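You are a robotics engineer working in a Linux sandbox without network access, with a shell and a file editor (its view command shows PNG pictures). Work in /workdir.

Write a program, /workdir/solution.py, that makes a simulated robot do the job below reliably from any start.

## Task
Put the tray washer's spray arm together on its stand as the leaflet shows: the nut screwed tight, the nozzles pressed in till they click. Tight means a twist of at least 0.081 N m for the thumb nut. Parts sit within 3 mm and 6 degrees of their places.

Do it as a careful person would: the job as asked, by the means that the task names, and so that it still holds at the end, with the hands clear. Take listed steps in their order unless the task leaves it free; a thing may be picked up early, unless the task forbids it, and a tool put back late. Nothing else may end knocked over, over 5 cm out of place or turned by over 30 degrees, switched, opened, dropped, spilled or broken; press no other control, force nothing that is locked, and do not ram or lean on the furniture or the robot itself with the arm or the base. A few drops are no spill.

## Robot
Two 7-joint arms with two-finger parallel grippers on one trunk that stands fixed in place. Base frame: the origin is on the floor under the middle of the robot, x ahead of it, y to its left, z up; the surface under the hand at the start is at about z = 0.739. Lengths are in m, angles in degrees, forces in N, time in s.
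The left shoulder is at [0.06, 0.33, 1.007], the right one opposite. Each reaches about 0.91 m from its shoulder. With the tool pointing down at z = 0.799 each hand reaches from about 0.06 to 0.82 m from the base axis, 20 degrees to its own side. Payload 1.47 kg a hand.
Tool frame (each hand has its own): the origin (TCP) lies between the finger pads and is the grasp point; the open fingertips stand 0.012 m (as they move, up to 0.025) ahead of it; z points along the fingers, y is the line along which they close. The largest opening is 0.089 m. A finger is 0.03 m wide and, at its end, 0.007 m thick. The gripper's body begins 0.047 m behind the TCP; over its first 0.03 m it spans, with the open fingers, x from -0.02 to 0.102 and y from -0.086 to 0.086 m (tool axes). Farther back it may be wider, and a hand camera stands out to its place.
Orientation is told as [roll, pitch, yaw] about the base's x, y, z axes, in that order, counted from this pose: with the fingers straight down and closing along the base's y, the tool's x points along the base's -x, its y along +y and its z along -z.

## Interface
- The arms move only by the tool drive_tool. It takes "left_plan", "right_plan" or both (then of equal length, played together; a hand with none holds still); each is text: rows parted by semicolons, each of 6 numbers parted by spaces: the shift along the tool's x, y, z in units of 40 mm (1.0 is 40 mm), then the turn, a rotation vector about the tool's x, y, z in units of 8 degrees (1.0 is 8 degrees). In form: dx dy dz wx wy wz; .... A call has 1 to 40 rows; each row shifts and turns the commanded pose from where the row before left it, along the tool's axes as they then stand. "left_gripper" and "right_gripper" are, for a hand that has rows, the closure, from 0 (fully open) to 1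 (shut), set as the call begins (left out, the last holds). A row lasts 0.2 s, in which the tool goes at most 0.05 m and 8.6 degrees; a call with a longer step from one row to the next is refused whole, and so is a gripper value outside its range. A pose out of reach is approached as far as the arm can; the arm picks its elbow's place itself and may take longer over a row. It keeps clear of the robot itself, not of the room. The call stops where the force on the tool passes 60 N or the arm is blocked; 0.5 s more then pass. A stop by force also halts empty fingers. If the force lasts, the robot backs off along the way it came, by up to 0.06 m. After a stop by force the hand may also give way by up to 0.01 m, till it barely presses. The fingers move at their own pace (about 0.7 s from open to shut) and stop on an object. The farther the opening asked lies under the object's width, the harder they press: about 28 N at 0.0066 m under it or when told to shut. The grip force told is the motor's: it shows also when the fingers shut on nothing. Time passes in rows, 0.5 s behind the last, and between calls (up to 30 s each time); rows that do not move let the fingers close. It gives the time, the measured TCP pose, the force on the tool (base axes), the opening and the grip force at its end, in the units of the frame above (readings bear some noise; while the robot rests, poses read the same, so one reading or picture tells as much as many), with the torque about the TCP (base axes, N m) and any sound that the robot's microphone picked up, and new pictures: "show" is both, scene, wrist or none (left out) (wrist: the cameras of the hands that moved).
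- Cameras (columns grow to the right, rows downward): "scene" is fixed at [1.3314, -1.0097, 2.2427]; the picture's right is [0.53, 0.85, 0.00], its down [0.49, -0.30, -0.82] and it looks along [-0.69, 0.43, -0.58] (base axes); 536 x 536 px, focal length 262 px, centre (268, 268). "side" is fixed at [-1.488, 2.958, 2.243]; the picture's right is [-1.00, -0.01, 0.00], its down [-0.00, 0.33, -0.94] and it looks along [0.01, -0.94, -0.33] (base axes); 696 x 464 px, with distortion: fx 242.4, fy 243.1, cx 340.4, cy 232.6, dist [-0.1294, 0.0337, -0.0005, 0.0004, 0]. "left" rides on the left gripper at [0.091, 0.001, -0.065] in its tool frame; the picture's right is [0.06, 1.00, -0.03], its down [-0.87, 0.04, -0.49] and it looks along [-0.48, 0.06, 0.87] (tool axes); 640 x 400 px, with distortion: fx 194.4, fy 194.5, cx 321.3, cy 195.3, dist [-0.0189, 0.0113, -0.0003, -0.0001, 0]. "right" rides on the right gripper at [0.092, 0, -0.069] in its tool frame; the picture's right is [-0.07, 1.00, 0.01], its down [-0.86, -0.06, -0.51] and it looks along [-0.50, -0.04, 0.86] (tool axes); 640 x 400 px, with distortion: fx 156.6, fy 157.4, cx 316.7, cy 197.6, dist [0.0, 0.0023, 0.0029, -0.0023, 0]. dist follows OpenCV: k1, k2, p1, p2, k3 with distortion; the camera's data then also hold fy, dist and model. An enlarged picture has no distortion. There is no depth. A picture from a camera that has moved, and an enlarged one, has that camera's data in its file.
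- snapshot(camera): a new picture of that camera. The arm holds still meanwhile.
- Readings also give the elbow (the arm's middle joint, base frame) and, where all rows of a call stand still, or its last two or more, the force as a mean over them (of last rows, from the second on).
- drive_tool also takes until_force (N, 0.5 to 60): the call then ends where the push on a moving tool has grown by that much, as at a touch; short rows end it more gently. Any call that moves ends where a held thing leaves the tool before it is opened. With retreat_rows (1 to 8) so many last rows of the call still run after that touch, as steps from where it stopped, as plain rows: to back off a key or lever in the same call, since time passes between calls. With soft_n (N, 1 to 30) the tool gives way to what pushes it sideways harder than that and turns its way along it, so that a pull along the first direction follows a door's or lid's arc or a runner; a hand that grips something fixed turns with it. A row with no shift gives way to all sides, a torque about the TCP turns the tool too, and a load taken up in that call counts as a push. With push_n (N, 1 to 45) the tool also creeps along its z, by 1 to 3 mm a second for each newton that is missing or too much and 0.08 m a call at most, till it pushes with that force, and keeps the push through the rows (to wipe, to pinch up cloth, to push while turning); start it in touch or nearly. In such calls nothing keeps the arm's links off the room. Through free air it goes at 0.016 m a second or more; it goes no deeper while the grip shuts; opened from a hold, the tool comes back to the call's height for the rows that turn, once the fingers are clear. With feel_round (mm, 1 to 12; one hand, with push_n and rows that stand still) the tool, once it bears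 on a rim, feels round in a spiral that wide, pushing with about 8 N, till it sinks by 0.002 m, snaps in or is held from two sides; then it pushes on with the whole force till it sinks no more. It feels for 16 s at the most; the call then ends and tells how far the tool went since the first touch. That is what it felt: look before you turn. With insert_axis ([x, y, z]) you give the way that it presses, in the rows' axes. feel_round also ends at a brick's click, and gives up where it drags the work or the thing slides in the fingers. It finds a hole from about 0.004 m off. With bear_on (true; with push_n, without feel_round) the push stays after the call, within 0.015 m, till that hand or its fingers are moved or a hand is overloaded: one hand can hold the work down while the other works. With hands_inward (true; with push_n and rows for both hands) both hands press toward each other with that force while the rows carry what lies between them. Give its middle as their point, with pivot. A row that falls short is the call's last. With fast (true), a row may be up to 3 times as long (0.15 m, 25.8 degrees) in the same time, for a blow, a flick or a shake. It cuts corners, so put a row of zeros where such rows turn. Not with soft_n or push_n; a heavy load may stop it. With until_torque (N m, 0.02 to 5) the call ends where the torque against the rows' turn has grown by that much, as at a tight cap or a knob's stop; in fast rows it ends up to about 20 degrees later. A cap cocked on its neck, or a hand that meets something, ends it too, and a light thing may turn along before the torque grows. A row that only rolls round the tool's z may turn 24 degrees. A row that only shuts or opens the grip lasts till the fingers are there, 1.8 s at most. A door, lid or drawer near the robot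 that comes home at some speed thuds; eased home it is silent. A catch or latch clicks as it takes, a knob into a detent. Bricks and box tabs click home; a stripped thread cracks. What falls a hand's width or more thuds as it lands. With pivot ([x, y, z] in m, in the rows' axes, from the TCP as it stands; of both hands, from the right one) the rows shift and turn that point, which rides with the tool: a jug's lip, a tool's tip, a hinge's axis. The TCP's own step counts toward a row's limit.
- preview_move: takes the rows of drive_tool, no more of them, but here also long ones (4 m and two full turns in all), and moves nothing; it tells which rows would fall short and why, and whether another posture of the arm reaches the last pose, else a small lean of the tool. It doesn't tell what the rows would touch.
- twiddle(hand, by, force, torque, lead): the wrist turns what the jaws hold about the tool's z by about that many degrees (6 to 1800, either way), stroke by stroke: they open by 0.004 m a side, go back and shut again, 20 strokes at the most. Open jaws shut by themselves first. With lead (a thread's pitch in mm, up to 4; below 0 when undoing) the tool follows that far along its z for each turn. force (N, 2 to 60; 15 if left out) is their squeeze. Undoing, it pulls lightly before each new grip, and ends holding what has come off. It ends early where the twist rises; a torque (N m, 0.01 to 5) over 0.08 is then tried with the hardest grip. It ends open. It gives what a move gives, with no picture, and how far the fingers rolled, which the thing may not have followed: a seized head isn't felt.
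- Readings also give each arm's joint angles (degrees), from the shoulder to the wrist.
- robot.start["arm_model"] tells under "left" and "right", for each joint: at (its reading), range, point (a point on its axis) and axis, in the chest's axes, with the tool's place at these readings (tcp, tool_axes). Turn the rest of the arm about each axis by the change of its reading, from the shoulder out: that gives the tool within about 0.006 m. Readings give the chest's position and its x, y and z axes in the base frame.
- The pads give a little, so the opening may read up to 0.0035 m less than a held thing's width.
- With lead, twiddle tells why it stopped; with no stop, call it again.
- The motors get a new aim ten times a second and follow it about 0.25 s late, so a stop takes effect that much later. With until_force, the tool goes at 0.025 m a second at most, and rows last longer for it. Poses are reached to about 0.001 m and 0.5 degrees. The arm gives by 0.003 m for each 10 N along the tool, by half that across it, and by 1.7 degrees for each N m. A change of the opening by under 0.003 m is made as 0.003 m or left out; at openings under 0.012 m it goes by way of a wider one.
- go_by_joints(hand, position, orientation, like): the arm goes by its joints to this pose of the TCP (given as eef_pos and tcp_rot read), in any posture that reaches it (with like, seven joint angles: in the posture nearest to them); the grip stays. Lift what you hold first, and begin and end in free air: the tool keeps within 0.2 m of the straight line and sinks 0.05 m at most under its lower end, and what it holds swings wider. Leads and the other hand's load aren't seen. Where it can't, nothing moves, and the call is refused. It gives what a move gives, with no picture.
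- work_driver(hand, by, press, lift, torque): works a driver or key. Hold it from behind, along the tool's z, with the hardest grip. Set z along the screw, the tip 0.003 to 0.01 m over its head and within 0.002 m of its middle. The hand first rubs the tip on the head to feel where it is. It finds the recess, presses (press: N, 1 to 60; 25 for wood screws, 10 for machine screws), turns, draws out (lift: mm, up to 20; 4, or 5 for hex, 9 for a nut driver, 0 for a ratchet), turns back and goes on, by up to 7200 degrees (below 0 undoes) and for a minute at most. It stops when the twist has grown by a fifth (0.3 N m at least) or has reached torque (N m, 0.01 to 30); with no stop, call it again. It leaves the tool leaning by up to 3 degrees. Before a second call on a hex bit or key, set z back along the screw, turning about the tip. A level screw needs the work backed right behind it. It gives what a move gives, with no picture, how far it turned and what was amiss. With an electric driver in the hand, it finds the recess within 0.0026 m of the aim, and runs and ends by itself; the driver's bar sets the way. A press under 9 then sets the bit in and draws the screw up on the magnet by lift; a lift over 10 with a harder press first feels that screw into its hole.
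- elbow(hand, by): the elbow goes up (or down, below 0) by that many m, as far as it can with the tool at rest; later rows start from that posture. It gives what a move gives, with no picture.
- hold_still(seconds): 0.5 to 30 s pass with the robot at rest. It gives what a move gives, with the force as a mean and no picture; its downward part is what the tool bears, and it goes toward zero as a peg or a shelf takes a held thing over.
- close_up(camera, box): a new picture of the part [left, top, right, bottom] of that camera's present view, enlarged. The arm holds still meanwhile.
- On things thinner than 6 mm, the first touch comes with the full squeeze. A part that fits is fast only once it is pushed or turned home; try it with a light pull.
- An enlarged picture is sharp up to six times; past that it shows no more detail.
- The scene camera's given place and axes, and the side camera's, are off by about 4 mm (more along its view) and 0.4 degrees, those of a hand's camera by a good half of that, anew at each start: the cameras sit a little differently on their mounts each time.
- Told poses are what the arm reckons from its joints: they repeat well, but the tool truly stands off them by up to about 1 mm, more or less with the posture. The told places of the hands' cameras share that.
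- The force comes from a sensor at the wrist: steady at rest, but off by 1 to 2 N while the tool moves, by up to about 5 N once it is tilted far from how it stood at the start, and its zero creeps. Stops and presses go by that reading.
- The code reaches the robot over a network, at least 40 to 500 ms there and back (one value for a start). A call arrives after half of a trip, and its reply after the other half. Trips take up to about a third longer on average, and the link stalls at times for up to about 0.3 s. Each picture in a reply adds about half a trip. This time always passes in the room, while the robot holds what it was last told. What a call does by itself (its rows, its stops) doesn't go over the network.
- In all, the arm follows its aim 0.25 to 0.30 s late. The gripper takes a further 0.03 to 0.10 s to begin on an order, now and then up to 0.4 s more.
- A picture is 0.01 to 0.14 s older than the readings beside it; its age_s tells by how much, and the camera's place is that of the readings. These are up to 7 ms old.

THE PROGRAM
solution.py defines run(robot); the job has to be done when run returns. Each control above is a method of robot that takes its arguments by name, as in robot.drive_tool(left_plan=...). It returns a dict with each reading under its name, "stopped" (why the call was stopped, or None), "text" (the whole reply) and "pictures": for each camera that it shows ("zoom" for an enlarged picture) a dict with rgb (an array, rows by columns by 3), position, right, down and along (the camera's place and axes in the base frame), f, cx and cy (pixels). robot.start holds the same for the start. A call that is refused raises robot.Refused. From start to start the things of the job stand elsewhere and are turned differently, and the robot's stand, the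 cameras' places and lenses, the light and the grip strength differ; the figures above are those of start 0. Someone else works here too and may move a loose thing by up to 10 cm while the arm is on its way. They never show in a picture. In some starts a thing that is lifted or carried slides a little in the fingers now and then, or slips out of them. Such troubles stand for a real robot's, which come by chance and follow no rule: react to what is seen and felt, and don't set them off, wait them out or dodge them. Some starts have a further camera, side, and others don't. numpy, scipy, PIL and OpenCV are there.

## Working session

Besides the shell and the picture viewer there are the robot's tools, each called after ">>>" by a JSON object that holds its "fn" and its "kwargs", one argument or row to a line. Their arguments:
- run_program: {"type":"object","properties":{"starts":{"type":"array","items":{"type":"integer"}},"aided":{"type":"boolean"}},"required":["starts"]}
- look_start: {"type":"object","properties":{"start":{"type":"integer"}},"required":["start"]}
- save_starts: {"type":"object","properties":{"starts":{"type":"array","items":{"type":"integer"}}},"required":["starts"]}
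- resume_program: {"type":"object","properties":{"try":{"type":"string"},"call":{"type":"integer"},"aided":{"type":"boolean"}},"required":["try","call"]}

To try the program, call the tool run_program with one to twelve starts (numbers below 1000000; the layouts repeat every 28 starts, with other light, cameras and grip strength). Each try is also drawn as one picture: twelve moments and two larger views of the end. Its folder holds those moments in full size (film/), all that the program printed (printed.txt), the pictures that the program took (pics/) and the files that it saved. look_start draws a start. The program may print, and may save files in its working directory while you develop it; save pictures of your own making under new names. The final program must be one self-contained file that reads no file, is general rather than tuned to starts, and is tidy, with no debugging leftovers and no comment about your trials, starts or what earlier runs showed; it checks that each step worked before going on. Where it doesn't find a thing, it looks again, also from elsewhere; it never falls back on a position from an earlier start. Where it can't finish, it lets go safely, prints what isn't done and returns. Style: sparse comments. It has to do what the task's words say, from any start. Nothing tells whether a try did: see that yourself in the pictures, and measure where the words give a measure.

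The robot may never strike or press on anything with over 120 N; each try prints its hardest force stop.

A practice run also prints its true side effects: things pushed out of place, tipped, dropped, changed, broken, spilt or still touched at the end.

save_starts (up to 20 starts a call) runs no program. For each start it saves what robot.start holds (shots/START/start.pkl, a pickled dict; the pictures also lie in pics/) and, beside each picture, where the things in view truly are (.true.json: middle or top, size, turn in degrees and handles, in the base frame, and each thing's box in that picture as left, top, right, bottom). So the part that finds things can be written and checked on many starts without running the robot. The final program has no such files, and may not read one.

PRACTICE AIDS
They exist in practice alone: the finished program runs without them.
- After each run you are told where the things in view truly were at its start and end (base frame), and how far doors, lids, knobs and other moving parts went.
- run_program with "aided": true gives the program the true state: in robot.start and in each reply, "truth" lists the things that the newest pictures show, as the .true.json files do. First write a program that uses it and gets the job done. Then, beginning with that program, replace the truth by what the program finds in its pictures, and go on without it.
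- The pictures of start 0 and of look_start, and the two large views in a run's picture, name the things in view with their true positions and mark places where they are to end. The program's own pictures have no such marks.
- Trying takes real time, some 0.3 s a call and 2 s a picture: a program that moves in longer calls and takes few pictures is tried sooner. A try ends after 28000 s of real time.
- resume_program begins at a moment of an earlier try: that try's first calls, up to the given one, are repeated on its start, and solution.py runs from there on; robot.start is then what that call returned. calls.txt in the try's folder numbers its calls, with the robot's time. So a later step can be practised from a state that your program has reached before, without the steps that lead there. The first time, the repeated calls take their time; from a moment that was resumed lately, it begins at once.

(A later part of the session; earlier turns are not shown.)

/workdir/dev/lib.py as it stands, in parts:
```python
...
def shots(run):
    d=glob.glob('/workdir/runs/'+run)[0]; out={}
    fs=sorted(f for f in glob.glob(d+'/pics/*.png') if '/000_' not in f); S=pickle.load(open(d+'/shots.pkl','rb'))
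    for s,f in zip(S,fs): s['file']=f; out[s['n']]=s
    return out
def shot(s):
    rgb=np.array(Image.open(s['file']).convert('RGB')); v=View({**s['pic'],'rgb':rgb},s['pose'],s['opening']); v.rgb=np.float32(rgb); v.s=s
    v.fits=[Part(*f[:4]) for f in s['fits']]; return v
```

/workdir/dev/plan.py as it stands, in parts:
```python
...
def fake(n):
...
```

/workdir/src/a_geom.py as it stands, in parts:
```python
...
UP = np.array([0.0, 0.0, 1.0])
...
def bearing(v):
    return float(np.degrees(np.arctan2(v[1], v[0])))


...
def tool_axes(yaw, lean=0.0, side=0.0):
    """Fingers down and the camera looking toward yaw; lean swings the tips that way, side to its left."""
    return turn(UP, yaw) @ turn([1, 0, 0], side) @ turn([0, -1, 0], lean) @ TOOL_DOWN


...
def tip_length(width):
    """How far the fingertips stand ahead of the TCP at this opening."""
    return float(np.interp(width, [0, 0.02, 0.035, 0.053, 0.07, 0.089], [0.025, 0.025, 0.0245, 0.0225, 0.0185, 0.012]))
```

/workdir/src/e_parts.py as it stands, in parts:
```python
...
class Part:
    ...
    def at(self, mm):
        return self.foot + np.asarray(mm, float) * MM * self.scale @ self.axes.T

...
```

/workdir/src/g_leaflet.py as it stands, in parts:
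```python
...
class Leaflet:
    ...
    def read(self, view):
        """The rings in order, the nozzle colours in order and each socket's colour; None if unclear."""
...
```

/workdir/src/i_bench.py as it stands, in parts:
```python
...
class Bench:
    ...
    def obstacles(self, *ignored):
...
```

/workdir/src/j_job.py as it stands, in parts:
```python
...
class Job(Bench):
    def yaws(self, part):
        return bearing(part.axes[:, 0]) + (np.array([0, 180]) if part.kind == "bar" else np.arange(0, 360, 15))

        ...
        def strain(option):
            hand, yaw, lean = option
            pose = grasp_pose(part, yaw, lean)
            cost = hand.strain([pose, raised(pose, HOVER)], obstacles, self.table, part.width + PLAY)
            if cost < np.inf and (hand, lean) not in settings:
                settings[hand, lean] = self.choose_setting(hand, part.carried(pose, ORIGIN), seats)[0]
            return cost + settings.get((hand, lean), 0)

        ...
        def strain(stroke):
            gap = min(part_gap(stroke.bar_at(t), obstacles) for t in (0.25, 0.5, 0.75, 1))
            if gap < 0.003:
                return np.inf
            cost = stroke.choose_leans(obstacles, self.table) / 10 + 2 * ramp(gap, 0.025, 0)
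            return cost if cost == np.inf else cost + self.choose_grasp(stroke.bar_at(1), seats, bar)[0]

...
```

View /workdir/pics/a.png

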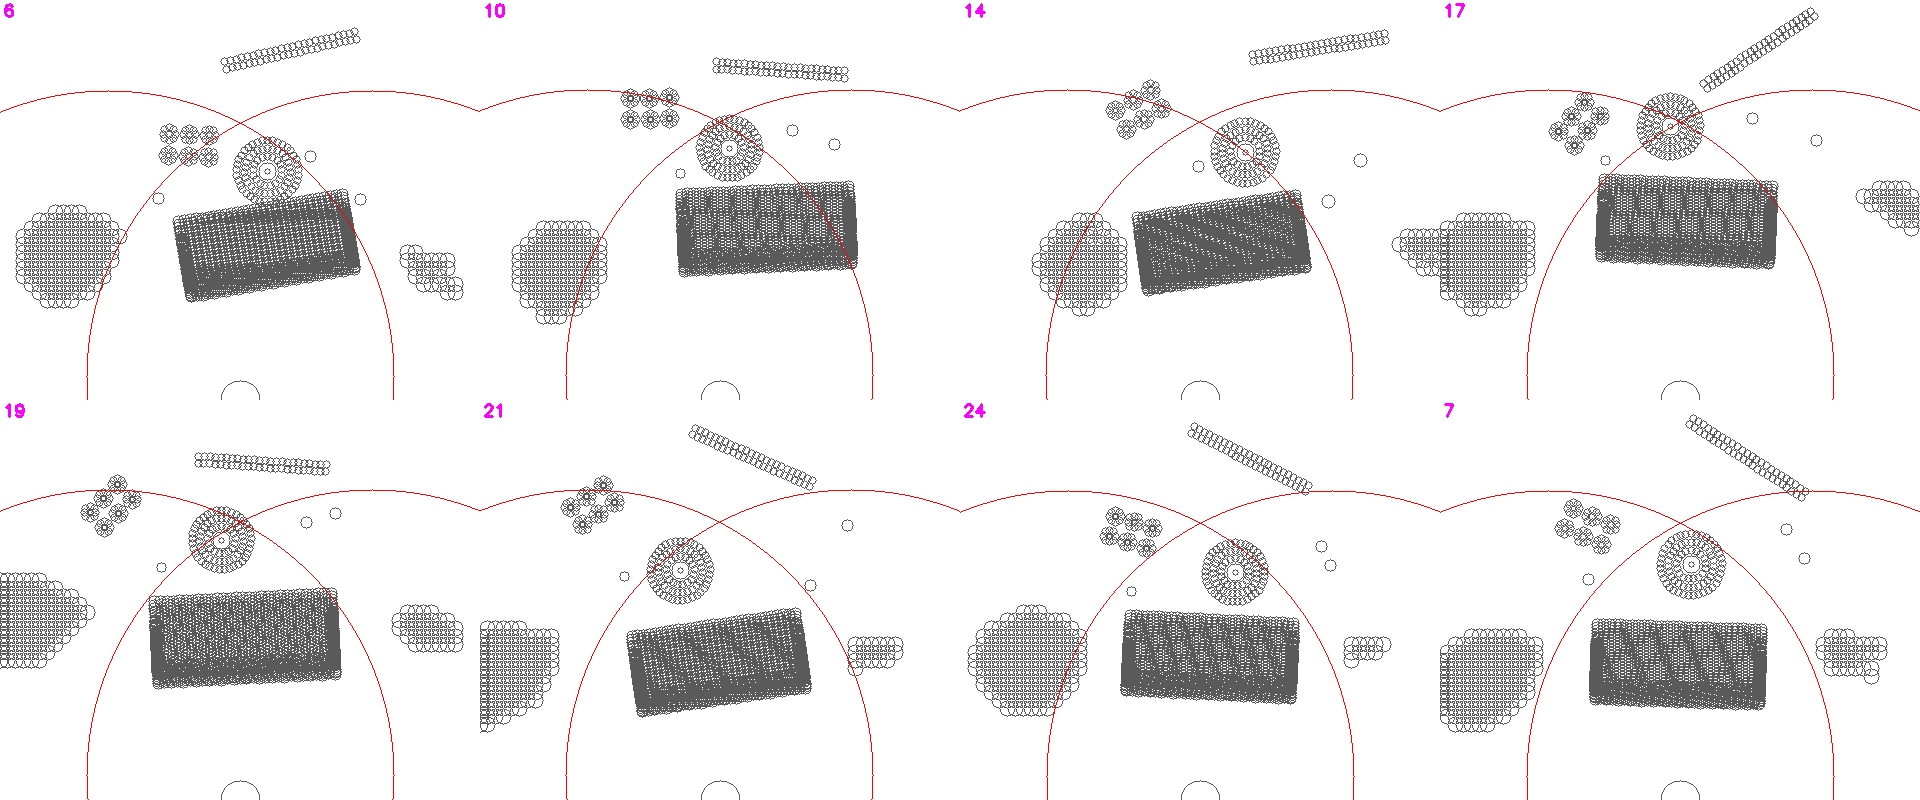

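```bash
cd /workdir
cat > /tmp/t.py <<'E'
__name__='x'; exec(open('/workdir/dev/plan.py').read())
def low(R,opening):
    tip=tip_length(opening); return min((R[2]@[x,y,tip]) for x in(-.015,.015) for y in(-opening/2-.007,opening/2+.007))
for n in (34,38,42,45,47,49,52,35,32,36,46,50):
    J=fake(n); b=[p for p in J.loose if p.kind=='bar'][0]; ob=J.obstacles(b)
    for h in J.hands:
        A=[];Dd=[]
        for x in (-155,-120,-60,0,60,120,155):
          for yaw in J.yaws(b):
            for lean in (-50,-40,-30,-20,-10,0,12,25):
              for side in (-15,-8,0,8,15):
                R=tool_axes(yaw,lean,side); p=b.at([x,0,0])-R@[0.01*np.clip(lean/25,-1,1),0,.024]; p[2]=J.table+.002-low(R,.04)
                c=h.strain([(p,R),(p+UP*.03,R)],ob,J.table,.045)
                if c<np.inf: A.append((round(c+abs(lean)/15+abs(side)/6,1),x,lean,side))
          out=b.axes[:,1]*np.sign(b.axes[:,1]@(b.foot-h.arm.shoulder))
          for dy in range(-60,61,15):
            for lean in range(-55,0,5):
                R=tool_axes(bearing(out)+180+dy,lean); c=b.at([x,0,12])+out*(b.width/2+.004+.0075*np.tan(np.radians(-lean))+.0075*abs(np.sin(np.radians(dy))))
                p=c-R@[-.015,0,.025]; c=h.strain([(p,R),(p+UP*.03,R)],ob,J.table,0)
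                if c<np.inf: Dd.append((round(c+abs(lean)/15,1),x,lean,dy))
        print(n%28,h.name,'A',[tuple(map(float,a)) for a in sorted(A)[:2]],'D',[tuple(map(float,a)) for a in sorted(Dd)[:2]])
E
python3 /tmp/t.py
```

```text
6 left A [(8.0, 155.0, -40.0, -15.0), (9.9, 155.0, -50.0, -15.0)] D [(6.3, 155.0, -45.0, -15.0), (6.4, 155.0, -40.0, -30.0)]
6 right A [] D []
10 left A [] D [(8.1, 155.0, -45.0, -15.0), (8.7, 155.0, -50.0, 0.0)]
10 right A [(2.5, -155.0, 0.0, -15.0), (2.5, -155.0, 0.0, 15.0)] D [(1.7, -155.0, -25.0, -15.0), (1.7, -155.0, -25.0, 0.0)]
14 left A [] D []
14 right A [] D [(6.9, -60.0, -45.0, 0.0), (6.9, -60.0, -40.0, 0.0)]
17 left A [(10.5, 155.0, -40.0, 8.0)] D []
17 right A [(3.3, 155.0, -10.0, -15.0), (3.6, 155.0, 0.0, -15.0)] D [(2.0, 155.0, -30.0, -30.0), (2.3, 155.0, -30.0, 0.0)]
19 left A [] D []
19 right A [(4.1, -155.0, -20.0, 15.0), (4.1, -155.0, 12.0, -15.0)] D [(3.3, -155.0, -30.0, 15.0), (3.4, -155.0, -35.0, 45.0)]
21 left A [] D []
21 right A [(1.5, -155.0, -20.0, 0.0), (2.0, -155.0, -10.0, 8.0)] D [(1.3, -155.0, -20.0, 15.0), (1.3, -155.0, -20.0, 30.0)]
24 left A [] D []
24 right A [(0.9, -155.0, 12.0, 0.0), (1.0, -155.0, -10.0, 0.0)] D [(1.0, -155.0, -15.0, 15.0), (1.0, -155.0, -15.0, 30.0)]
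7 left A [] D []
7 right A [(0.6, -155.0, 0.0, 0.0), (0.6, -155.0, 0.0, 0.0)] D [(0.8, -155.0, -10.0, 15.0), (0.8, -155.0, -10.0, 30.0)]
4 left A [] D []
4 right A [(1.3, -155.0, 0.0, -8.0), (1.3, -155.0, 0.0, 8.0)] D [(1.0, -120.0, -15.0, 0.0), (1.1, -155.0, -15.0, -15.0)]
8 left A [(6.9, 155.0, -40.0, -15.0), (7.6, 155.0, -30.0, -15.0)] D [(8.1, 155.0, -45.0, -30.0), (8.1, 155.0, -45.0, -15.0)]
8 right A [] D [(3.2, 0.0, -35.0, 15.0), (3.3, 0.0, -35.0, -15.0)]
18 left A [] D [(5.8, 155.0, -40.0, 0.0), (6.1, 155.0, -40.0, -15.0)]
18 right A [(0.8, -155.0, -10.0, 0.0), (0.8, -155.0, 0.0, 0.0)] D [(0.9, -155.0, -10.0, 0.0), (0.9, -155.0, -10.0, 15.0)]
22 left A [] D []
22 right A [(2.7, -120.0, 0.0, -15.0), (2.7, -120.0, 0.0, 15.0)] D [(1.9, -120.0, -25.0, 0.0), (1.9, -60.0, -25.0, 0.0)]
```

```bash
cd /workdir && cat build.sh && wc -l src/*.py dev/*.py && cat src/a_geom.py src/b_kin.py src/c_view.py
```

```text
#!/bin/sh
cd /workdir && cat src/*.py "$@" > solution.py && python3 -m py_compile solution.py && wc -l solution.py
  105 src/a_geom.py
   59 src/b_kin.py
  115 src/c_view.py
   56 src/d_fit.py
  130 src/e_parts.py
  105 src/f_find.py
   85 src/g_leaflet.py
  256 src/h_hand.py
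  196 src/i_bench.py
  358 src/j_job.py
   45 dev/calib.py
   59 dev/lib.py
   13 dev/mont.py
   34 dev/plan.py
   29 dev/survey.py
   21 dev/test_survey.py
   81 dev/trace.py
   12 dev/u.py
   57 dev/x0.py
 1816 total
"""Assembles the tray washer's spray arm on its stand as the leaflet shows."""
import copy
import itertools

import cv2
import numpy as np
from scipy import ndimage
from scipy.spatial.distance import cdist
from scipy.spatial.transform import Rotation

HANDS = ("left", "right")
SIDE = {"left": 1, "right": -1}
OTHER = {"left": "right", "right": "left"}
UP = np.array([0.0, 0.0, 1.0])
TOOL_DOWN = np.diag([-1.0, 1.0, -1.0])


class Trouble(Exception):
    """A step did not work out."""


# ---------------------------------------------------------------- geometry

def unit(v):
    v = np.asarray(v, float)
    return v / np.maximum(np.linalg.norm(v, axis=-1, keepdims=True), 1e-12)


def norm(v):
    return float(np.linalg.norm(v))


def wrap(angle, period=360.0):
    return (angle + period / 2) % period - period / 2


def heading(degrees):
    a = np.radians(degrees)
    return np.array([np.cos(a), np.sin(a), 0.0])


def bearing(v):
    return float(np.degrees(np.arctan2(v[1], v[0])))


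def at_height(p, z):
    return np.array([p[0], p[1], z], float)


def rot(vector):
    return cv2.Rodrigues(np.asarray(vector, float))[0]


def rot_vector(matrix):
    return Rotation.from_matrix(matrix).as_rotvec()


def turn(axis, degrees):
    return rot(unit(axis) * np.radians(degrees))


def angle_between(a, b):
    return float(np.degrees(np.arccos(np.clip(unit(a) @ unit(b), -1, 1))))


def align(a, b):
    """The shortest rotation that takes direction a to direction b."""
    return turn(np.cross(a, b), angle_between(a, b))


def tool_axes(yaw, lean=0.0, side=0.0):
    """Fingers down and the camera looking toward yaw; lean swings the tips that way, side to its left."""
    return turn(UP, yaw) @ turn([1, 0, 0], side) @ turn([0, -1, 0], lean) @ TOOL_DOWN


def between(a, b, step, degrees):
    """Evenly spaced poses after pose a, up to pose b."""
    w = rot_vector(a[1].T @ b[1])
    n = int(max(1, np.ceil(norm(b[0] - a[0]) / step), np.ceil(np.degrees(norm(w)) / degrees)))
    return [(a[0] + (b[0] - a[0]) * i / n, a[1] @ rot(w * i / n)) for i in range(1, n + 1)]


def raised(pose, by):
    return pose[0] + UP * by, pose[1]


def cheapest(options, extra):
    """The (total cost, option) that is least among (cost, option) pairs once extra(option) is added."""
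    best = (np.inf, None)
    for cost, option in sorted(options, key=lambda pair: pair[0]):
        if cost >= best[0]:
            break
        best = min(best, (cost + extra(option), option), key=lambda pair: pair[0])
    return best


def grid(*axes):
    return np.stack(np.meshgrid(*axes, indexing="ij"), -1).reshape(-1, len(axes))


def tip_length(width):
    """How far the fingertips stand ahead of the TCP at this opening."""
    return float(np.interp(width, [0, 0.02, 0.035, 0.053, 0.07, 0.089], [0.025, 0.025, 0.0245, 0.0225, 0.0185, 0.012]))


# ---------------------------------------------------------------- arm model

STRETCHED = np.radians(30)
STRAIGHT_WRIST = np.radians(8)
ELBOW_OFFSET = 0.40


class Kinematics:
    def __init__(self, model, chest):
        self.zero = np.radians(model["at"])
        self.limits = np.radians(model["range"])
        self.points = np.array(model["point"] + [model["tcp"]]) + chest
        self.axes = unit(model["axis"])
        self.tool = Rotation.from_matrix(np.array(model["tool_axes"]).T).as_matrix()
        self.shoulder = self.points[0]
        self.sense = np.sign(self.axes[0][2])

    def forward(self, q):
        """A point on each joint's axis and the TCP, the joints' axes, and the tool's axes."""
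        points, axes, R = [self.points[0]], [], np.eye(3)
        for i in range(7):
            axes.append(R @ self.axes[i])
            R = R @ rot(self.axes[i] * (q[i] - self.zero[i]))
            points.append(points[-1] + R @ (self.points[i + 1] - self.points[i]))
        return np.array(points), np.array(axes), R @ self.tool

    def solve(self, q, pose, joints=(0, 1, 2, 3, 4, 5, 6), rounds=8):
        """The posture near q that reaches the pose, or None."""
        q, joints = np.array(q, float), list(joints)
        for _ in range(rounds):
            points, axes, R = self.forward(q)
            error = np.r_[pose[0] - points[7], cv2.Rodrigues(pose[1] @ R.T)[0].ravel()]
            if norm(error) < 3e-4:
                inside = np.minimum(q - self.limits[:, 0], self.limits[:, 1] - q).min() > np.radians(3)
                return q if inside and q[3] > STRETCHED and q[5] > STRAIGHT_WRIST else None
            J = np.hstack([np.cross(axes, points[7] - points[:7]), axes]).T[:, joints]
            change = J.T @ np.linalg.solve(J @ J.T + 1e-5 * np.eye(6), error)
            q[joints] += change * min(1.0, 0.5 / np.abs(change).max())
        return None

    def elbow_up(self, pose):
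        """The posture with the elbow straight above the line from shoulder to wrist, or None."""
        p, R = pose
        out = p - 0.247 * R[:, 2] - self.shoulder
        if norm(out) > 0.73:
            return None
        way = heading(bearing(out))
        lean = np.arctan2(R[:, 2] @ way, -R[2, 2])
        wrist = out - 0.076 * (way * np.cos(lean) + UP * np.sin(lean))
        d = np.clip(norm(wrist), 0.15, 0.64)
        upper, fore = 0.2977, 0.3512
        q2 = np.arctan2(wrist @ way, wrist[2]) - np.arccos((d * d + upper ** 2 - fore ** 2) / (2 * d * upper)) - 0.177
        q4 = np.pi - np.arccos((upper ** 2 + fore ** 2 - d * d) / (2 * upper * fore)) + ELBOW_OFFSET
        yaw = bearing(np.cross(R[:, 1], UP))
        q7 = np.radians(wrap(self.sense * (bearing(out) - yaw) - 180))
        seed = [self.sense * np.radians(bearing(out)), q2, 0, q4, 0, np.pi - q2 - q4 - lean, q7]
        return self.solve(seed, pose, (0, 1, 3, 4, 5, 6), 15)




# ---------------------------------------------------------------- pictures

HUES = {"red": (-3, 24), "yellow": (48, 13), "green": (118, 42), "blue": (214, 22)}


def ramp(value, low, high):
    return np.clip((value - low) / (high - low), 0, 1)


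class Colours:
    """Lightness, hue and saturation of log colours, against the plain background among the samples."""

    def __init__(self, tone, samples):
        tint = samples - samples.mean(1, keepdims=True)
        plain = samples[np.argsort(np.abs(tint - np.median(tint, 0)).sum(1))[:int(0.85 * len(samples))]]
        plain = plain[np.argsort(plain.mean(1))[int(0.45 * len(plain)):int(0.85 * len(plain))]]
        r, g, b = np.moveaxis(tone - np.median(plain, 0), -1, 0)
        warm, lime = r - (g + b) / 2, (g - b) * 0.866
        self.light = (r + g + b) / 3
        self.hue = np.degrees(np.arctan2(lime, warm))
        self.saturation = np.hypot(warm, lime)

    def like(self, name):
        if name == "black":
            return ramp(-self.light, 0.25, 0.55) * ramp(self.saturation, 0.22, 0.12)
        if name == "stand":
            return ramp(-self.light, 0.15, 0.35) * ramp(self.saturation * np.cos(np.radians(self.hue - 216)), 0.04, 0.1) \
                * ramp(self.saturation, 0.55, 0.4)
        hue, spread = HUES[name]
        return ramp(self.saturation, *((0.15, 0.3) if name == "green" else (0.26, 0.42))) \
            * ramp(np.abs(wrap(self.hue - hue)), 1.3 * spread, 0.7 * spread)


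class Camera:
    def __init__(self, picture):
        self.height, self.width = np.shape(picture["rgb"])[:2]
        self.origin = np.array(picture["position"], float)
        self.axes = np.array([picture["right"], picture["down"], picture["along"]], float)
        self.f = np.array([picture["f"], picture.get("fy", picture["f"])], float)
        self.centre = np.array([picture["cx"], picture["cy"]], float) - 0.5
        self.dist = np.array(picture.get("dist", np.zeros(5)), float)

    def carried(self, old, new):
        camera, R = copy.copy(self), new[1] @ old[1].T
        camera.origin, camera.axes = new[0] + R @ (self.origin - old[0]), self.axes @ R.T
        return camera

    def distort(self, xy):
        if not self.dist.any():
            return xy
        k1, k2, p1, p2, k3 = self.dist
        x, y = xy[..., 0], xy[..., 1]
        r2 = np.minimum(x * x + y * y, 7.0)
        gain = 1 + r2 * (k1 + r2 * (k2 + r2 * k3))
        return np.stack([x * gain + 2 * p1 * x * y + p2 * (r2 + 2 * x * x),
                         y * gain + p1 * (r2 + 2 * y * y) + 2 * p2 * x * y], -1)

    def project(self, points):
        c = (np.asarray(points) - self.origin) @ self.axes.T
        pixels = self.distort(c[..., :2] / np.maximum(c[..., 2:], 1e-3)) * self.f + self.centre
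        ahead = np.hypot(c[..., 0], c[..., 1]) < 3.5 * c[..., 2]
        return np.where(ahead[..., None], pixels, -1e4)

    def frames(self, points, border=4):
        pixels = self.project(points)
        return ((pixels > border) & (pixels < np.array([self.width, self.height]) - border)).all(-1)


class View(Camera):
    """A hand's picture; open is 1 where nothing is known to block the view."""

    def __init__(self, picture, pose, opening):
        super().__init__(picture)
        self.pose, self.opening = pose, opening
        self.tone = cv2.GaussianBlur(np.log(np.asarray(picture["rgb"], np.float32) + 12), (0, 0), 0.8)
        self.open = np.ones((self.height, self.width), np.float32)
        self.mask_gripper()
        self.colours = Colours(self.tone, self.tone[::4, ::4][self.open[::4, ::4] >= self.open[::4, ::4].mean()])

    @staticmethod
    def sample(image, pixels):
        pixels = np.asarray(pixels, np.float32)
        flat = pixels.reshape(-1, 2)
        padded = np.vstack([flat, np.zeros((1024 - len(flat) % 1024, 2), np.float32)]).reshape(-1, 1024, 2)
        values = cv2.remap(np.asarray(image, np.float32), padded, None, cv2.INTER_LINEAR)
        return values.reshape((-1,) + image.shape[2:])[:len(flat)].reshape(pixels.shape[:-1] + image.shape[2:])

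    def shows(self, points):
        return self.sample(self.open, self.project(points)) > 0.99

    def hull(self, points):
        mask = np.zeros((self.height, self.width), np.uint8)
        pixels = self.project(points).reshape(-1, 2)
        pixels = pixels[pixels[:, 0] > -9e3]
        if len(pixels) > 2:
            cv2.fillConvexPoly(mask, cv2.convexHull(np.round(pixels).astype(np.int32)), 1)
        return mask > 0

    def without(self, *bodies):
        view = copy.copy(self)
        for points in bodies:
            view.open = view.open * ~self.hull(points)
        return view

    def mask_gripper(self):
        (p, R), w, tip = self.pose, self.opening / 2, tip_length(self.opening)
        body = self.hull(p + grid([-0.02, 0.05], np.linspace(-0.045, 0.045, 9), [-0.062, -0.054]) @ R.T)
        self.open[np.maximum.accumulate(body, 0)] = 0
        for s in (-1, 1):
            for box in (grid([-0.016, 0.016], s * np.array([w, w + 0.009]), [tip + 0.001, -0.03]),
                        grid([-0.016, 0.016], s * np.array([w, w + 0.015]), [tip - 0.017, -0.03]),
                        grid([-0.02, 0.02], s * np.linspace(w, w + 0.04, 5), [tip - 0.04, -0.06])):
                self.open[self.hull(p + box @ R.T)] = 0
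```

```bash
cd /workdir && cat src/d_fit.py src/e_parts.py src/f_find.py
```

```text
# ---------------------------------------------------------------- fitting outlines to pictures

def edge_profiles(view, outline, x, reach, samples):
    """Edge strength across each visible point of an outline, and how each parameter shifts that point."""
    points, tangents, visible = outline(x, view)
    pixels = view.project(points)
    along = unit(view.project(points + 1e-4 * tangents) - pixels)
    across = along[:, ::-1] * [1, -1]
    shifts = np.stack([((view.project(outline(x + 0.01 * d, view)[0]) - pixels) * across).sum(1) * 100
                       for d in np.diag(reach)], 1)
    span = np.linalg.norm(shifts, axis=1) * 1.3 + 4
    keep = visible & view.shows(points) & (span < 400)
    pixels, along, across, shifts, span = (a[keep] for a in (pixels, along, across, shifts, span))
    line = pixels[:, None] + across[:, None] * (span[:, None] * np.linspace(-1, 1, samples))[..., None]
    slope = view.sample(view.tone, line + across[:, None]) - view.sample(view.tone, line - across[:, None])
    askew = view.sample(view.tone, line + along[:, None]) - view.sample(view.tone, line - along[:, None])
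    strength = np.maximum(np.linalg.norm(slope, axis=2) - np.linalg.norm(askew, axis=2), 0)
    strength *= view.sample(view.open, line)
    nearby = ndimage.maximum_filter1d(strength, samples // 3, axis=1)
    return strength / (nearby + 0.08), shifts / span[:, None] * (samples // 2)


def fit(views, outline, start, reach, rounds=(1, 0.4, 0.15), samples=121):
    """The parameters within reach of start that lay the outline on the pictures' edges, and how well (0 to 1)."""
    def places(trials):
        return np.clip(np.rint(trials @ shifts.T).astype(int) + samples // 2, 0, samples - 1)

    x, random, quality = np.array(start, float), np.random.default_rng(0), 0.0
    offsets = np.arange(samples) - samples // 2
    for share in rounds:
        step = np.array(reach, float) * share
        strength, shifts = (np.vstack(a) for a in zip(*[edge_profiles(v, outline, x, step, samples) for v in views]))
        if len(strength) < 12:
            return x, 0.0
        best, rows = np.zeros(len(x)), np.arange(len(strength))
        for spread, blur, count in ((1, 4, 1500), (0.4, 2.5, 500), (0.15, 1.5, 300)):
            trials = np.vstack([best, best + spread * random.uniform(-1, 1, (count, len(x)))])
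            smooth = ndimage.gaussian_filter1d(strength, blur, axis=1)
            best = trials[smooth[rows, places(trials)].mean(1).argmax()]
        for width in (6, 6, 5, 5, 4, 4):
            pull = smooth * np.exp(-0.5 * ((offsets - (shifts @ best)[:, None]) / (2 * width)) ** 2)
            miss = offsets[pull.argmax(1)] - shifts @ best
            weighted = shifts.T * pull.max(1) / (1 + (2 * miss / width) ** 2)
            best = best + np.linalg.solve(weighted @ shifts + 20 * np.eye(len(x)), weighted @ miss)
        x, quality = x + best * step, float(smooth[rows, places(best)].mean())
    return x, quality


def lines(ends, count):
    """Points and directions along straight edges, each given by its two ends."""
    ends = np.asarray(ends, float)
    a, d = ends[:, :1], ends[:, 1:] - ends[:, :1]
    points = a + d * ((np.arange(count) + 0.5) / count)[:, None]
    return points.reshape(-1, 3), np.repeat(unit(d[:, 0]), count, 0)


# ---------------------------------------------------------------- the parts

MM = 0.001
PROFILES = {  # (radius, height) in mm from foot to top, before scaling
    "stand": [(85, 0), (85, 11), (22, 11), (21, 42), (7.4, 42), (7.6, 80.5), (3.8, 85), (3.8, 95.5), (2.8, 96.5)],
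    "ring": [(16, 0), (16, 10.3), (8.6, 10.3)],
    "nut": [(10.5, 0), (10.5, 4.2), (13.5, 4.2), (13.5, 14.8), (8.4, 14.8), (4, 14.8)],
    "nozzle": [(4.8, 0), (4.8, 10), (8.9, 10), (9, 21.1), (5.6, 26)],
}
KIND = {"yellow": "ring", "black": "ring", "green": "nut", "red": "nozzle", "blue": "nozzle",
        "bar": "bar", "stand": "stand"}
HEIGHT = {"stand": 96, "ring": 10.5, "nut": 15, "nozzle": 26, "bar": 19.5}
WIDTH = {"stand": 170, "ring": 32, "nut": 27.5, "nozzle": 18, "bar": 35}
COLLAR, STEM, HOLDER_FLOOR, BAR_LENGTH = 42, 10, 6.5, 340
SOCKETS = (-144, -96, -48, 48, 96, 144)


class Part:
    """A part's shape at a pose: foot is the middle of its underside, axes[:, 2] its own up."""

    def __init__(self, name, foot, scale, axes=None):
        self.name, self.kind, self.scale = name, KIND[name], scale
        self.foot = np.array(foot, float)
        self.axes = np.eye(3) if axes is None else axes
        self.height, self.width = HEIGHT[self.kind] * MM * scale, WIDTH[self.kind] * MM * scale
        self.middle = self.foot + self.axes[:, 2] * self.height / 2
        self.top = self.foot + self.axes[:, 2] * self.height
        self.upright = self.axes[2, 2] > 0.9

    def __str__(self):
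        return self.kind if self.name == self.kind else f"{self.name} {self.kind}"

    def at(self, mm):
        return self.foot + np.asarray(mm, float) * MM * self.scale @ self.axes.T

    def moved(self, shift=(0, 0, 0), rotation=np.eye(3), about=None):
        about = self.middle if about is None else about
        return Part(self.name, about + rotation @ (self.foot - about) + shift, self.scale, rotation @ self.axes)

    def carried(self, old, new):
        """Where it is after the tool that holds it has gone from pose old to pose new."""
        return self.moved(new[0] - old[0], new[1] @ old[1].T, old[0])

    def outline(self, view, above=-1.0):
        eye = (view.origin - self.foot) @ self.axes / (MM * self.scale)
        points, tangents, visible = bar_edges(eye) if self.kind == "bar" else turned_edges(PROFILES[self.kind], eye)
        return self.at(points), tangents @ self.axes.T, visible & (points[:, 2] > above)

    def skin(self, grow=0.0):
        """Points whose hull holds the part."""
        if self.kind == "bar":
            half = np.array([[BAR_LENGTH], [WIDTH["bar"]]]) / 2 + grow
            return self.at(grid(*(half * [-1, 1]), [-grow, HEIGHT["bar"] + grow]))
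        return self.at(np.vstack([circle(r + grow, h + dh, 12)[0]
                                  for r, h in PROFILES[self.kind] for dh in (-grow, grow)]))

    def solid(self):
        if self.kind == "bar":
            return balls(self.at(grid(np.linspace(-162, 162, 24), [-9, 9], [10])), 0.011)
        if self.kind == "stand":
            return np.vstack([balls(self.at(np.vstack([circle(r, 2, r // 2)[0] for r in (35, 55, 75)])), 0.012),
                              balls(self.at([[0, 0, 15], [0, 0, 30]]), 0.024),
                              balls(self.at(grid([0], [0], [58, 68, 78, 89])), 0.009)])
        return balls(self.top - self.axes[:, 2] * 0.007, self.width / 2 + 0.001)


def balls(points, radius):
    points = np.reshape(points, (-1, 3))
    return np.c_[points, np.full(len(points), radius)]


def circle(radius, height, count, x=0.0):
    a = np.arange(count) * 2 * np.pi / count
    c, s, zero = np.cos(a), np.sin(a), np.zeros(count)
    return np.stack([x + radius * c, radius * s, zero + height], 1), np.stack([-s, c, zero], 1)


def turned_edges(profile, eye):
    """The rims and flanks of a turned body, and which of their points the eye sees."""
    edges = [circle(r, h, 36 if r > 5 else 18) for r, h in profile]
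    walls = [(a, b) for a, b in zip(profile, profile[1:]) if b[1] > a[1]]
    off_axis = max(np.hypot(eye[0], eye[1]), 1e-6)
    flanks_seen = []
    for (r0, h0), (r1, h1) in walls:
        reach = (r0 + (r1 - r0) * (eye[2] - h0) / (h1 - h0)) / off_axis
        sides = [heading(bearing(eye) + s * np.degrees(np.arccos(np.clip(reach, -1, 1)))) for s in (-1, 1)]
        edges.append(lines([(d * r0 + UP * h0, d * r1 + UP * h1) for d in sides], int(min(12, (h1 - h0) / 2 + 1))))
        flanks_seen += [abs(reach) < 0.8] * len(edges[-1][0])
    points, tangents = (np.vstack(a) for a in zip(*edges))
    visible = np.r_[np.ones(len(points) - len(flanks_seen), bool), flanks_seen]
    way = eye - points
    nearest = -(points[:, :2] * way[:, :2]).sum(1) / ((way[:, :2] ** 2).sum(1) + 1e-9)
    for (r0, h0), (r1, h1) in walls:
        enter, leave = np.sort([(h - points[:, 2]) / (way[:, 2] + 1e-9) for h in (h0 + 0.1, h1 - 0.1)], 0)
        t = np.clip(nearest, np.maximum(enter, 0), leave)
        x, y, z = (points + way * t[:, None]).T
        visible &= (leave <= 0) | (np.hypot(x, y) > r0 + (r1 - r0) * (z - h0) / (h1 - h0) - 0.15)
    return points, tangents, visible


def bar_edges(eye):
    a, b, h = BAR_LENGTH / 2, WIDTH["bar"] / 2, HEIGHT["bar"]
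    edges = [circle(5, h, 16, x) + (eye[2] > h,) for x in SOCKETS] + [circle(8.2, h, 32) + (eye[2] > h,)]
    for s in (-1, 1):
        for z, open_face in ((h, eye[2] > h), (0, eye[2] < 0)):
            edges.append(lines([[(-a, s * b, z), (a, s * b, z)]], 28) + (open_face or s * eye[1] > b,))
            edges.append(lines([[(s * a, -b, z), (s * a, b, z)]], 6) + (open_face or s * eye[0] > a,))
    return (np.vstack([e[0] for e in edges]), np.vstack([e[1] for e in edges]),
            np.concatenate([np.full(len(e[0]), e[2]) for e in edges]))


def fit_part(views, part, shifts, turns=(), growth=0.0, about=None, above=-1.0):
    """The part moved by up to the given shifts and turns (rotation vectors) and resized, to match the pictures."""
    shifts, turns = np.reshape(shifts, (-1, 3)), np.reshape(turns, (-1, 3))
    n, m = len(shifts), len(turns)

    def placed(x):
        new = part.moved(x[:n] @ shifts, rot(x[n:n + m] @ turns), about)
        return Part(part.name, new.foot, part.scale * (1 + growth * x[-1]), new.axes)

    count = n + m + (growth > 0)
    x, quality = fit(views, lambda x, view: placed(x).outline(view, above), np.zeros(count), np.ones(count),
                     (1, 0.4, 0.15) if count < 3 else (1, 0.6, 0.3, 0.15))
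    return placed(x), quality


def level(reach):
    return [[reach, 0, 0], [0, reach, 0]]


# ---------------------------------------------------------------- searching the table

class Area:
    """A level grid onto which pictures are laid, so that what lies at that height agrees between them."""

    def __init__(self, centre=(0.65, 0.0), half=(0.42, 0.68), cell=0.003):
        xs, ys = (np.arange(c - h, c + h, cell) for c, h in zip(centre, np.broadcast_to(half, 2)))
        self.cell = cell
        self.points = grid(xs, ys, [0.0]).reshape(len(xs), len(ys), 3)

    def layers(self, views, z, image_of):
        """Each view's image on the grid, with the weight that it deserves there."""
        for view in views:
            points = self.points + UP * z
            pixels = view.project(points)
            distance = np.linalg.norm(points - view.origin, axis=-1)
            steep = ramp((view.origin[2] - z) / distance, 0.3, 0.75)
            weight = (view.sample(view.open, pixels) > 0.99) * steep * (0.5 / np.maximum(distance, 0.3))
            yield view.sample(image_of(view), pixels), weight.astype(np.float32)

    def blend(self, views, z, image_of, treat=lambda layer: layer):
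        total, weights = 0.0, 0.08
        for layer, weight in self.layers(views, z, image_of):
            total, weights = total + treat(layer) * weight, weights + weight
        return total / weights

    def disc(self, radius, hole=-1.0):
        n = int(radius / self.cell)
        r = np.hypot(*np.mgrid[-n:n + 1, -n:n + 1]) * self.cell
        return ((r <= radius) & (r > hole)).astype(np.uint8)

    def mean(self, layer, radius, hole=-1.0):
        kernel = self.disc(radius, hole).astype(np.float32)
        return cv2.filter2D(layer, -1, kernel / kernel.sum())

    def shifted(self, layer, offset):
        return np.roll(layer, [-int(round(d / self.cell)) for d in offset[:2]], (0, 1))

    def peaks(self, score, least, apart):
        """The best places, best first, as (score, point)."""
        score, found = score.copy(), []
        while score.max() > least and len(found) < 8:
            point = self.points[np.unravel_index(score.argmax(), score.shape)]
            found.append((float(score.max()), point))
            score[np.linalg.norm(self.points - point, axis=-1) < apart] = least
        return found


def spot_stands(views, table):
    area = Area(cell=0.005)
    slate = area.blend(views, table + 0.01, lambda view: view.colours.like("stand"))
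    score = area.mean(slate, 0.08, 0.04) - area.mean(slate, 0.115, 0.095)
    return [(s, at_height(p, table)) for s, p in area.peaks(score, 0.3, 0.12)]


def spot_parts(views, area, name, z):
    """Blobs of that part's colour and size whose middle is at height z."""
    radius = WIDTH[KIND[name]] * MM / 2

    def small(layer):
        return layer - cv2.morphologyEx(layer, cv2.MORPH_OPEN, area.disc(radius + 0.009))

    blobs = area.blend(views, z, lambda view: view.colours.like(name), small)
    score = area.mean(blobs, radius) - 1.5 * area.mean(blobs, radius + 0.018, radius + 0.011)
    return [(s, at_height(p, z)) for s, p in area.peaks(score, 0.2, 0.025)]


def spot_bar(views, area, z, scale):
    """The best row of seven dark holes at height z, as (score, middle, yaw)."""
    def holes(layer):
        core = cv2.GaussianBlur(layer, (0, 0), 0.002 / area.cell)
        around = np.sort([area.shifted(core, heading(a) * 0.011) for a in range(0, 360, 45)], 0)
        return ramp(around[1] - core, 0.01, 0.15)

    found = area.blend(views, z, lambda view: view.colours.light,
                       lambda layer: cv2.dilate(holes(layer), area.disc(0.0035)))
    found = cv2.GaussianBlur(found, (0, 0), 1.0)
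    best = (0.0, None, None)
    for yaw in np.arange(0, 180, 1.5):
        way = heading(yaw) * MM * scale
        row = [area.shifted(found, way * x) for x in SOCKETS]
        gaps = sum(area.shifted(found, way * x) for x in range(-120, 121, 48))
        score = (sum(row) + found - gaps + 2 * sum(np.minimum(row[i], row[5 - i]) for i in range(3))) / 13
        if score.max() > best[0]:
            best = (float(score.max()), at_height(area.points[np.unravel_index(score.argmax(), score.shape)], z), yaw)
    return best


def spot_clutter(views, table):
    """Points that fill the tall coloured things on the table."""
    cell, heights = 0.02, np.arange(0.045, 0.2, 0.02)
    points = Area(half=(0.46, 0.7), cell=cell).points[:, :, None] + UP * (table + heights)[:, None]
    seen, filled = 0, 0
    for view in views:
        vivid = cv2.morphologyEx((view.colours.saturation > 0.38).astype(np.float32), cv2.MORPH_CLOSE, np.ones((7, 7)))
        shown = view.shows(points)
        seen, filled = seen + shown, filled + (shown & (view.sample(vivid, view.project(points)) > 0.5))
    solid = (seen >= 3) & (filled >= 0.85 * seen)
    labels, count = ndimage.label(solid)
    grounded = [i for i in range(1, count + 1) if (labels[:, :, 0] == i).sum() >= 5]
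    solid = np.maximum.accumulate(np.isin(labels, grounded)[:, :, ::-1], 2)[:, :, ::-1]
    shell = solid & ~ndimage.binary_erosion(solid)
    return np.vstack([points[shell], points[:, :, 0][solid[:, :, 0]] - UP * 0.025])
```

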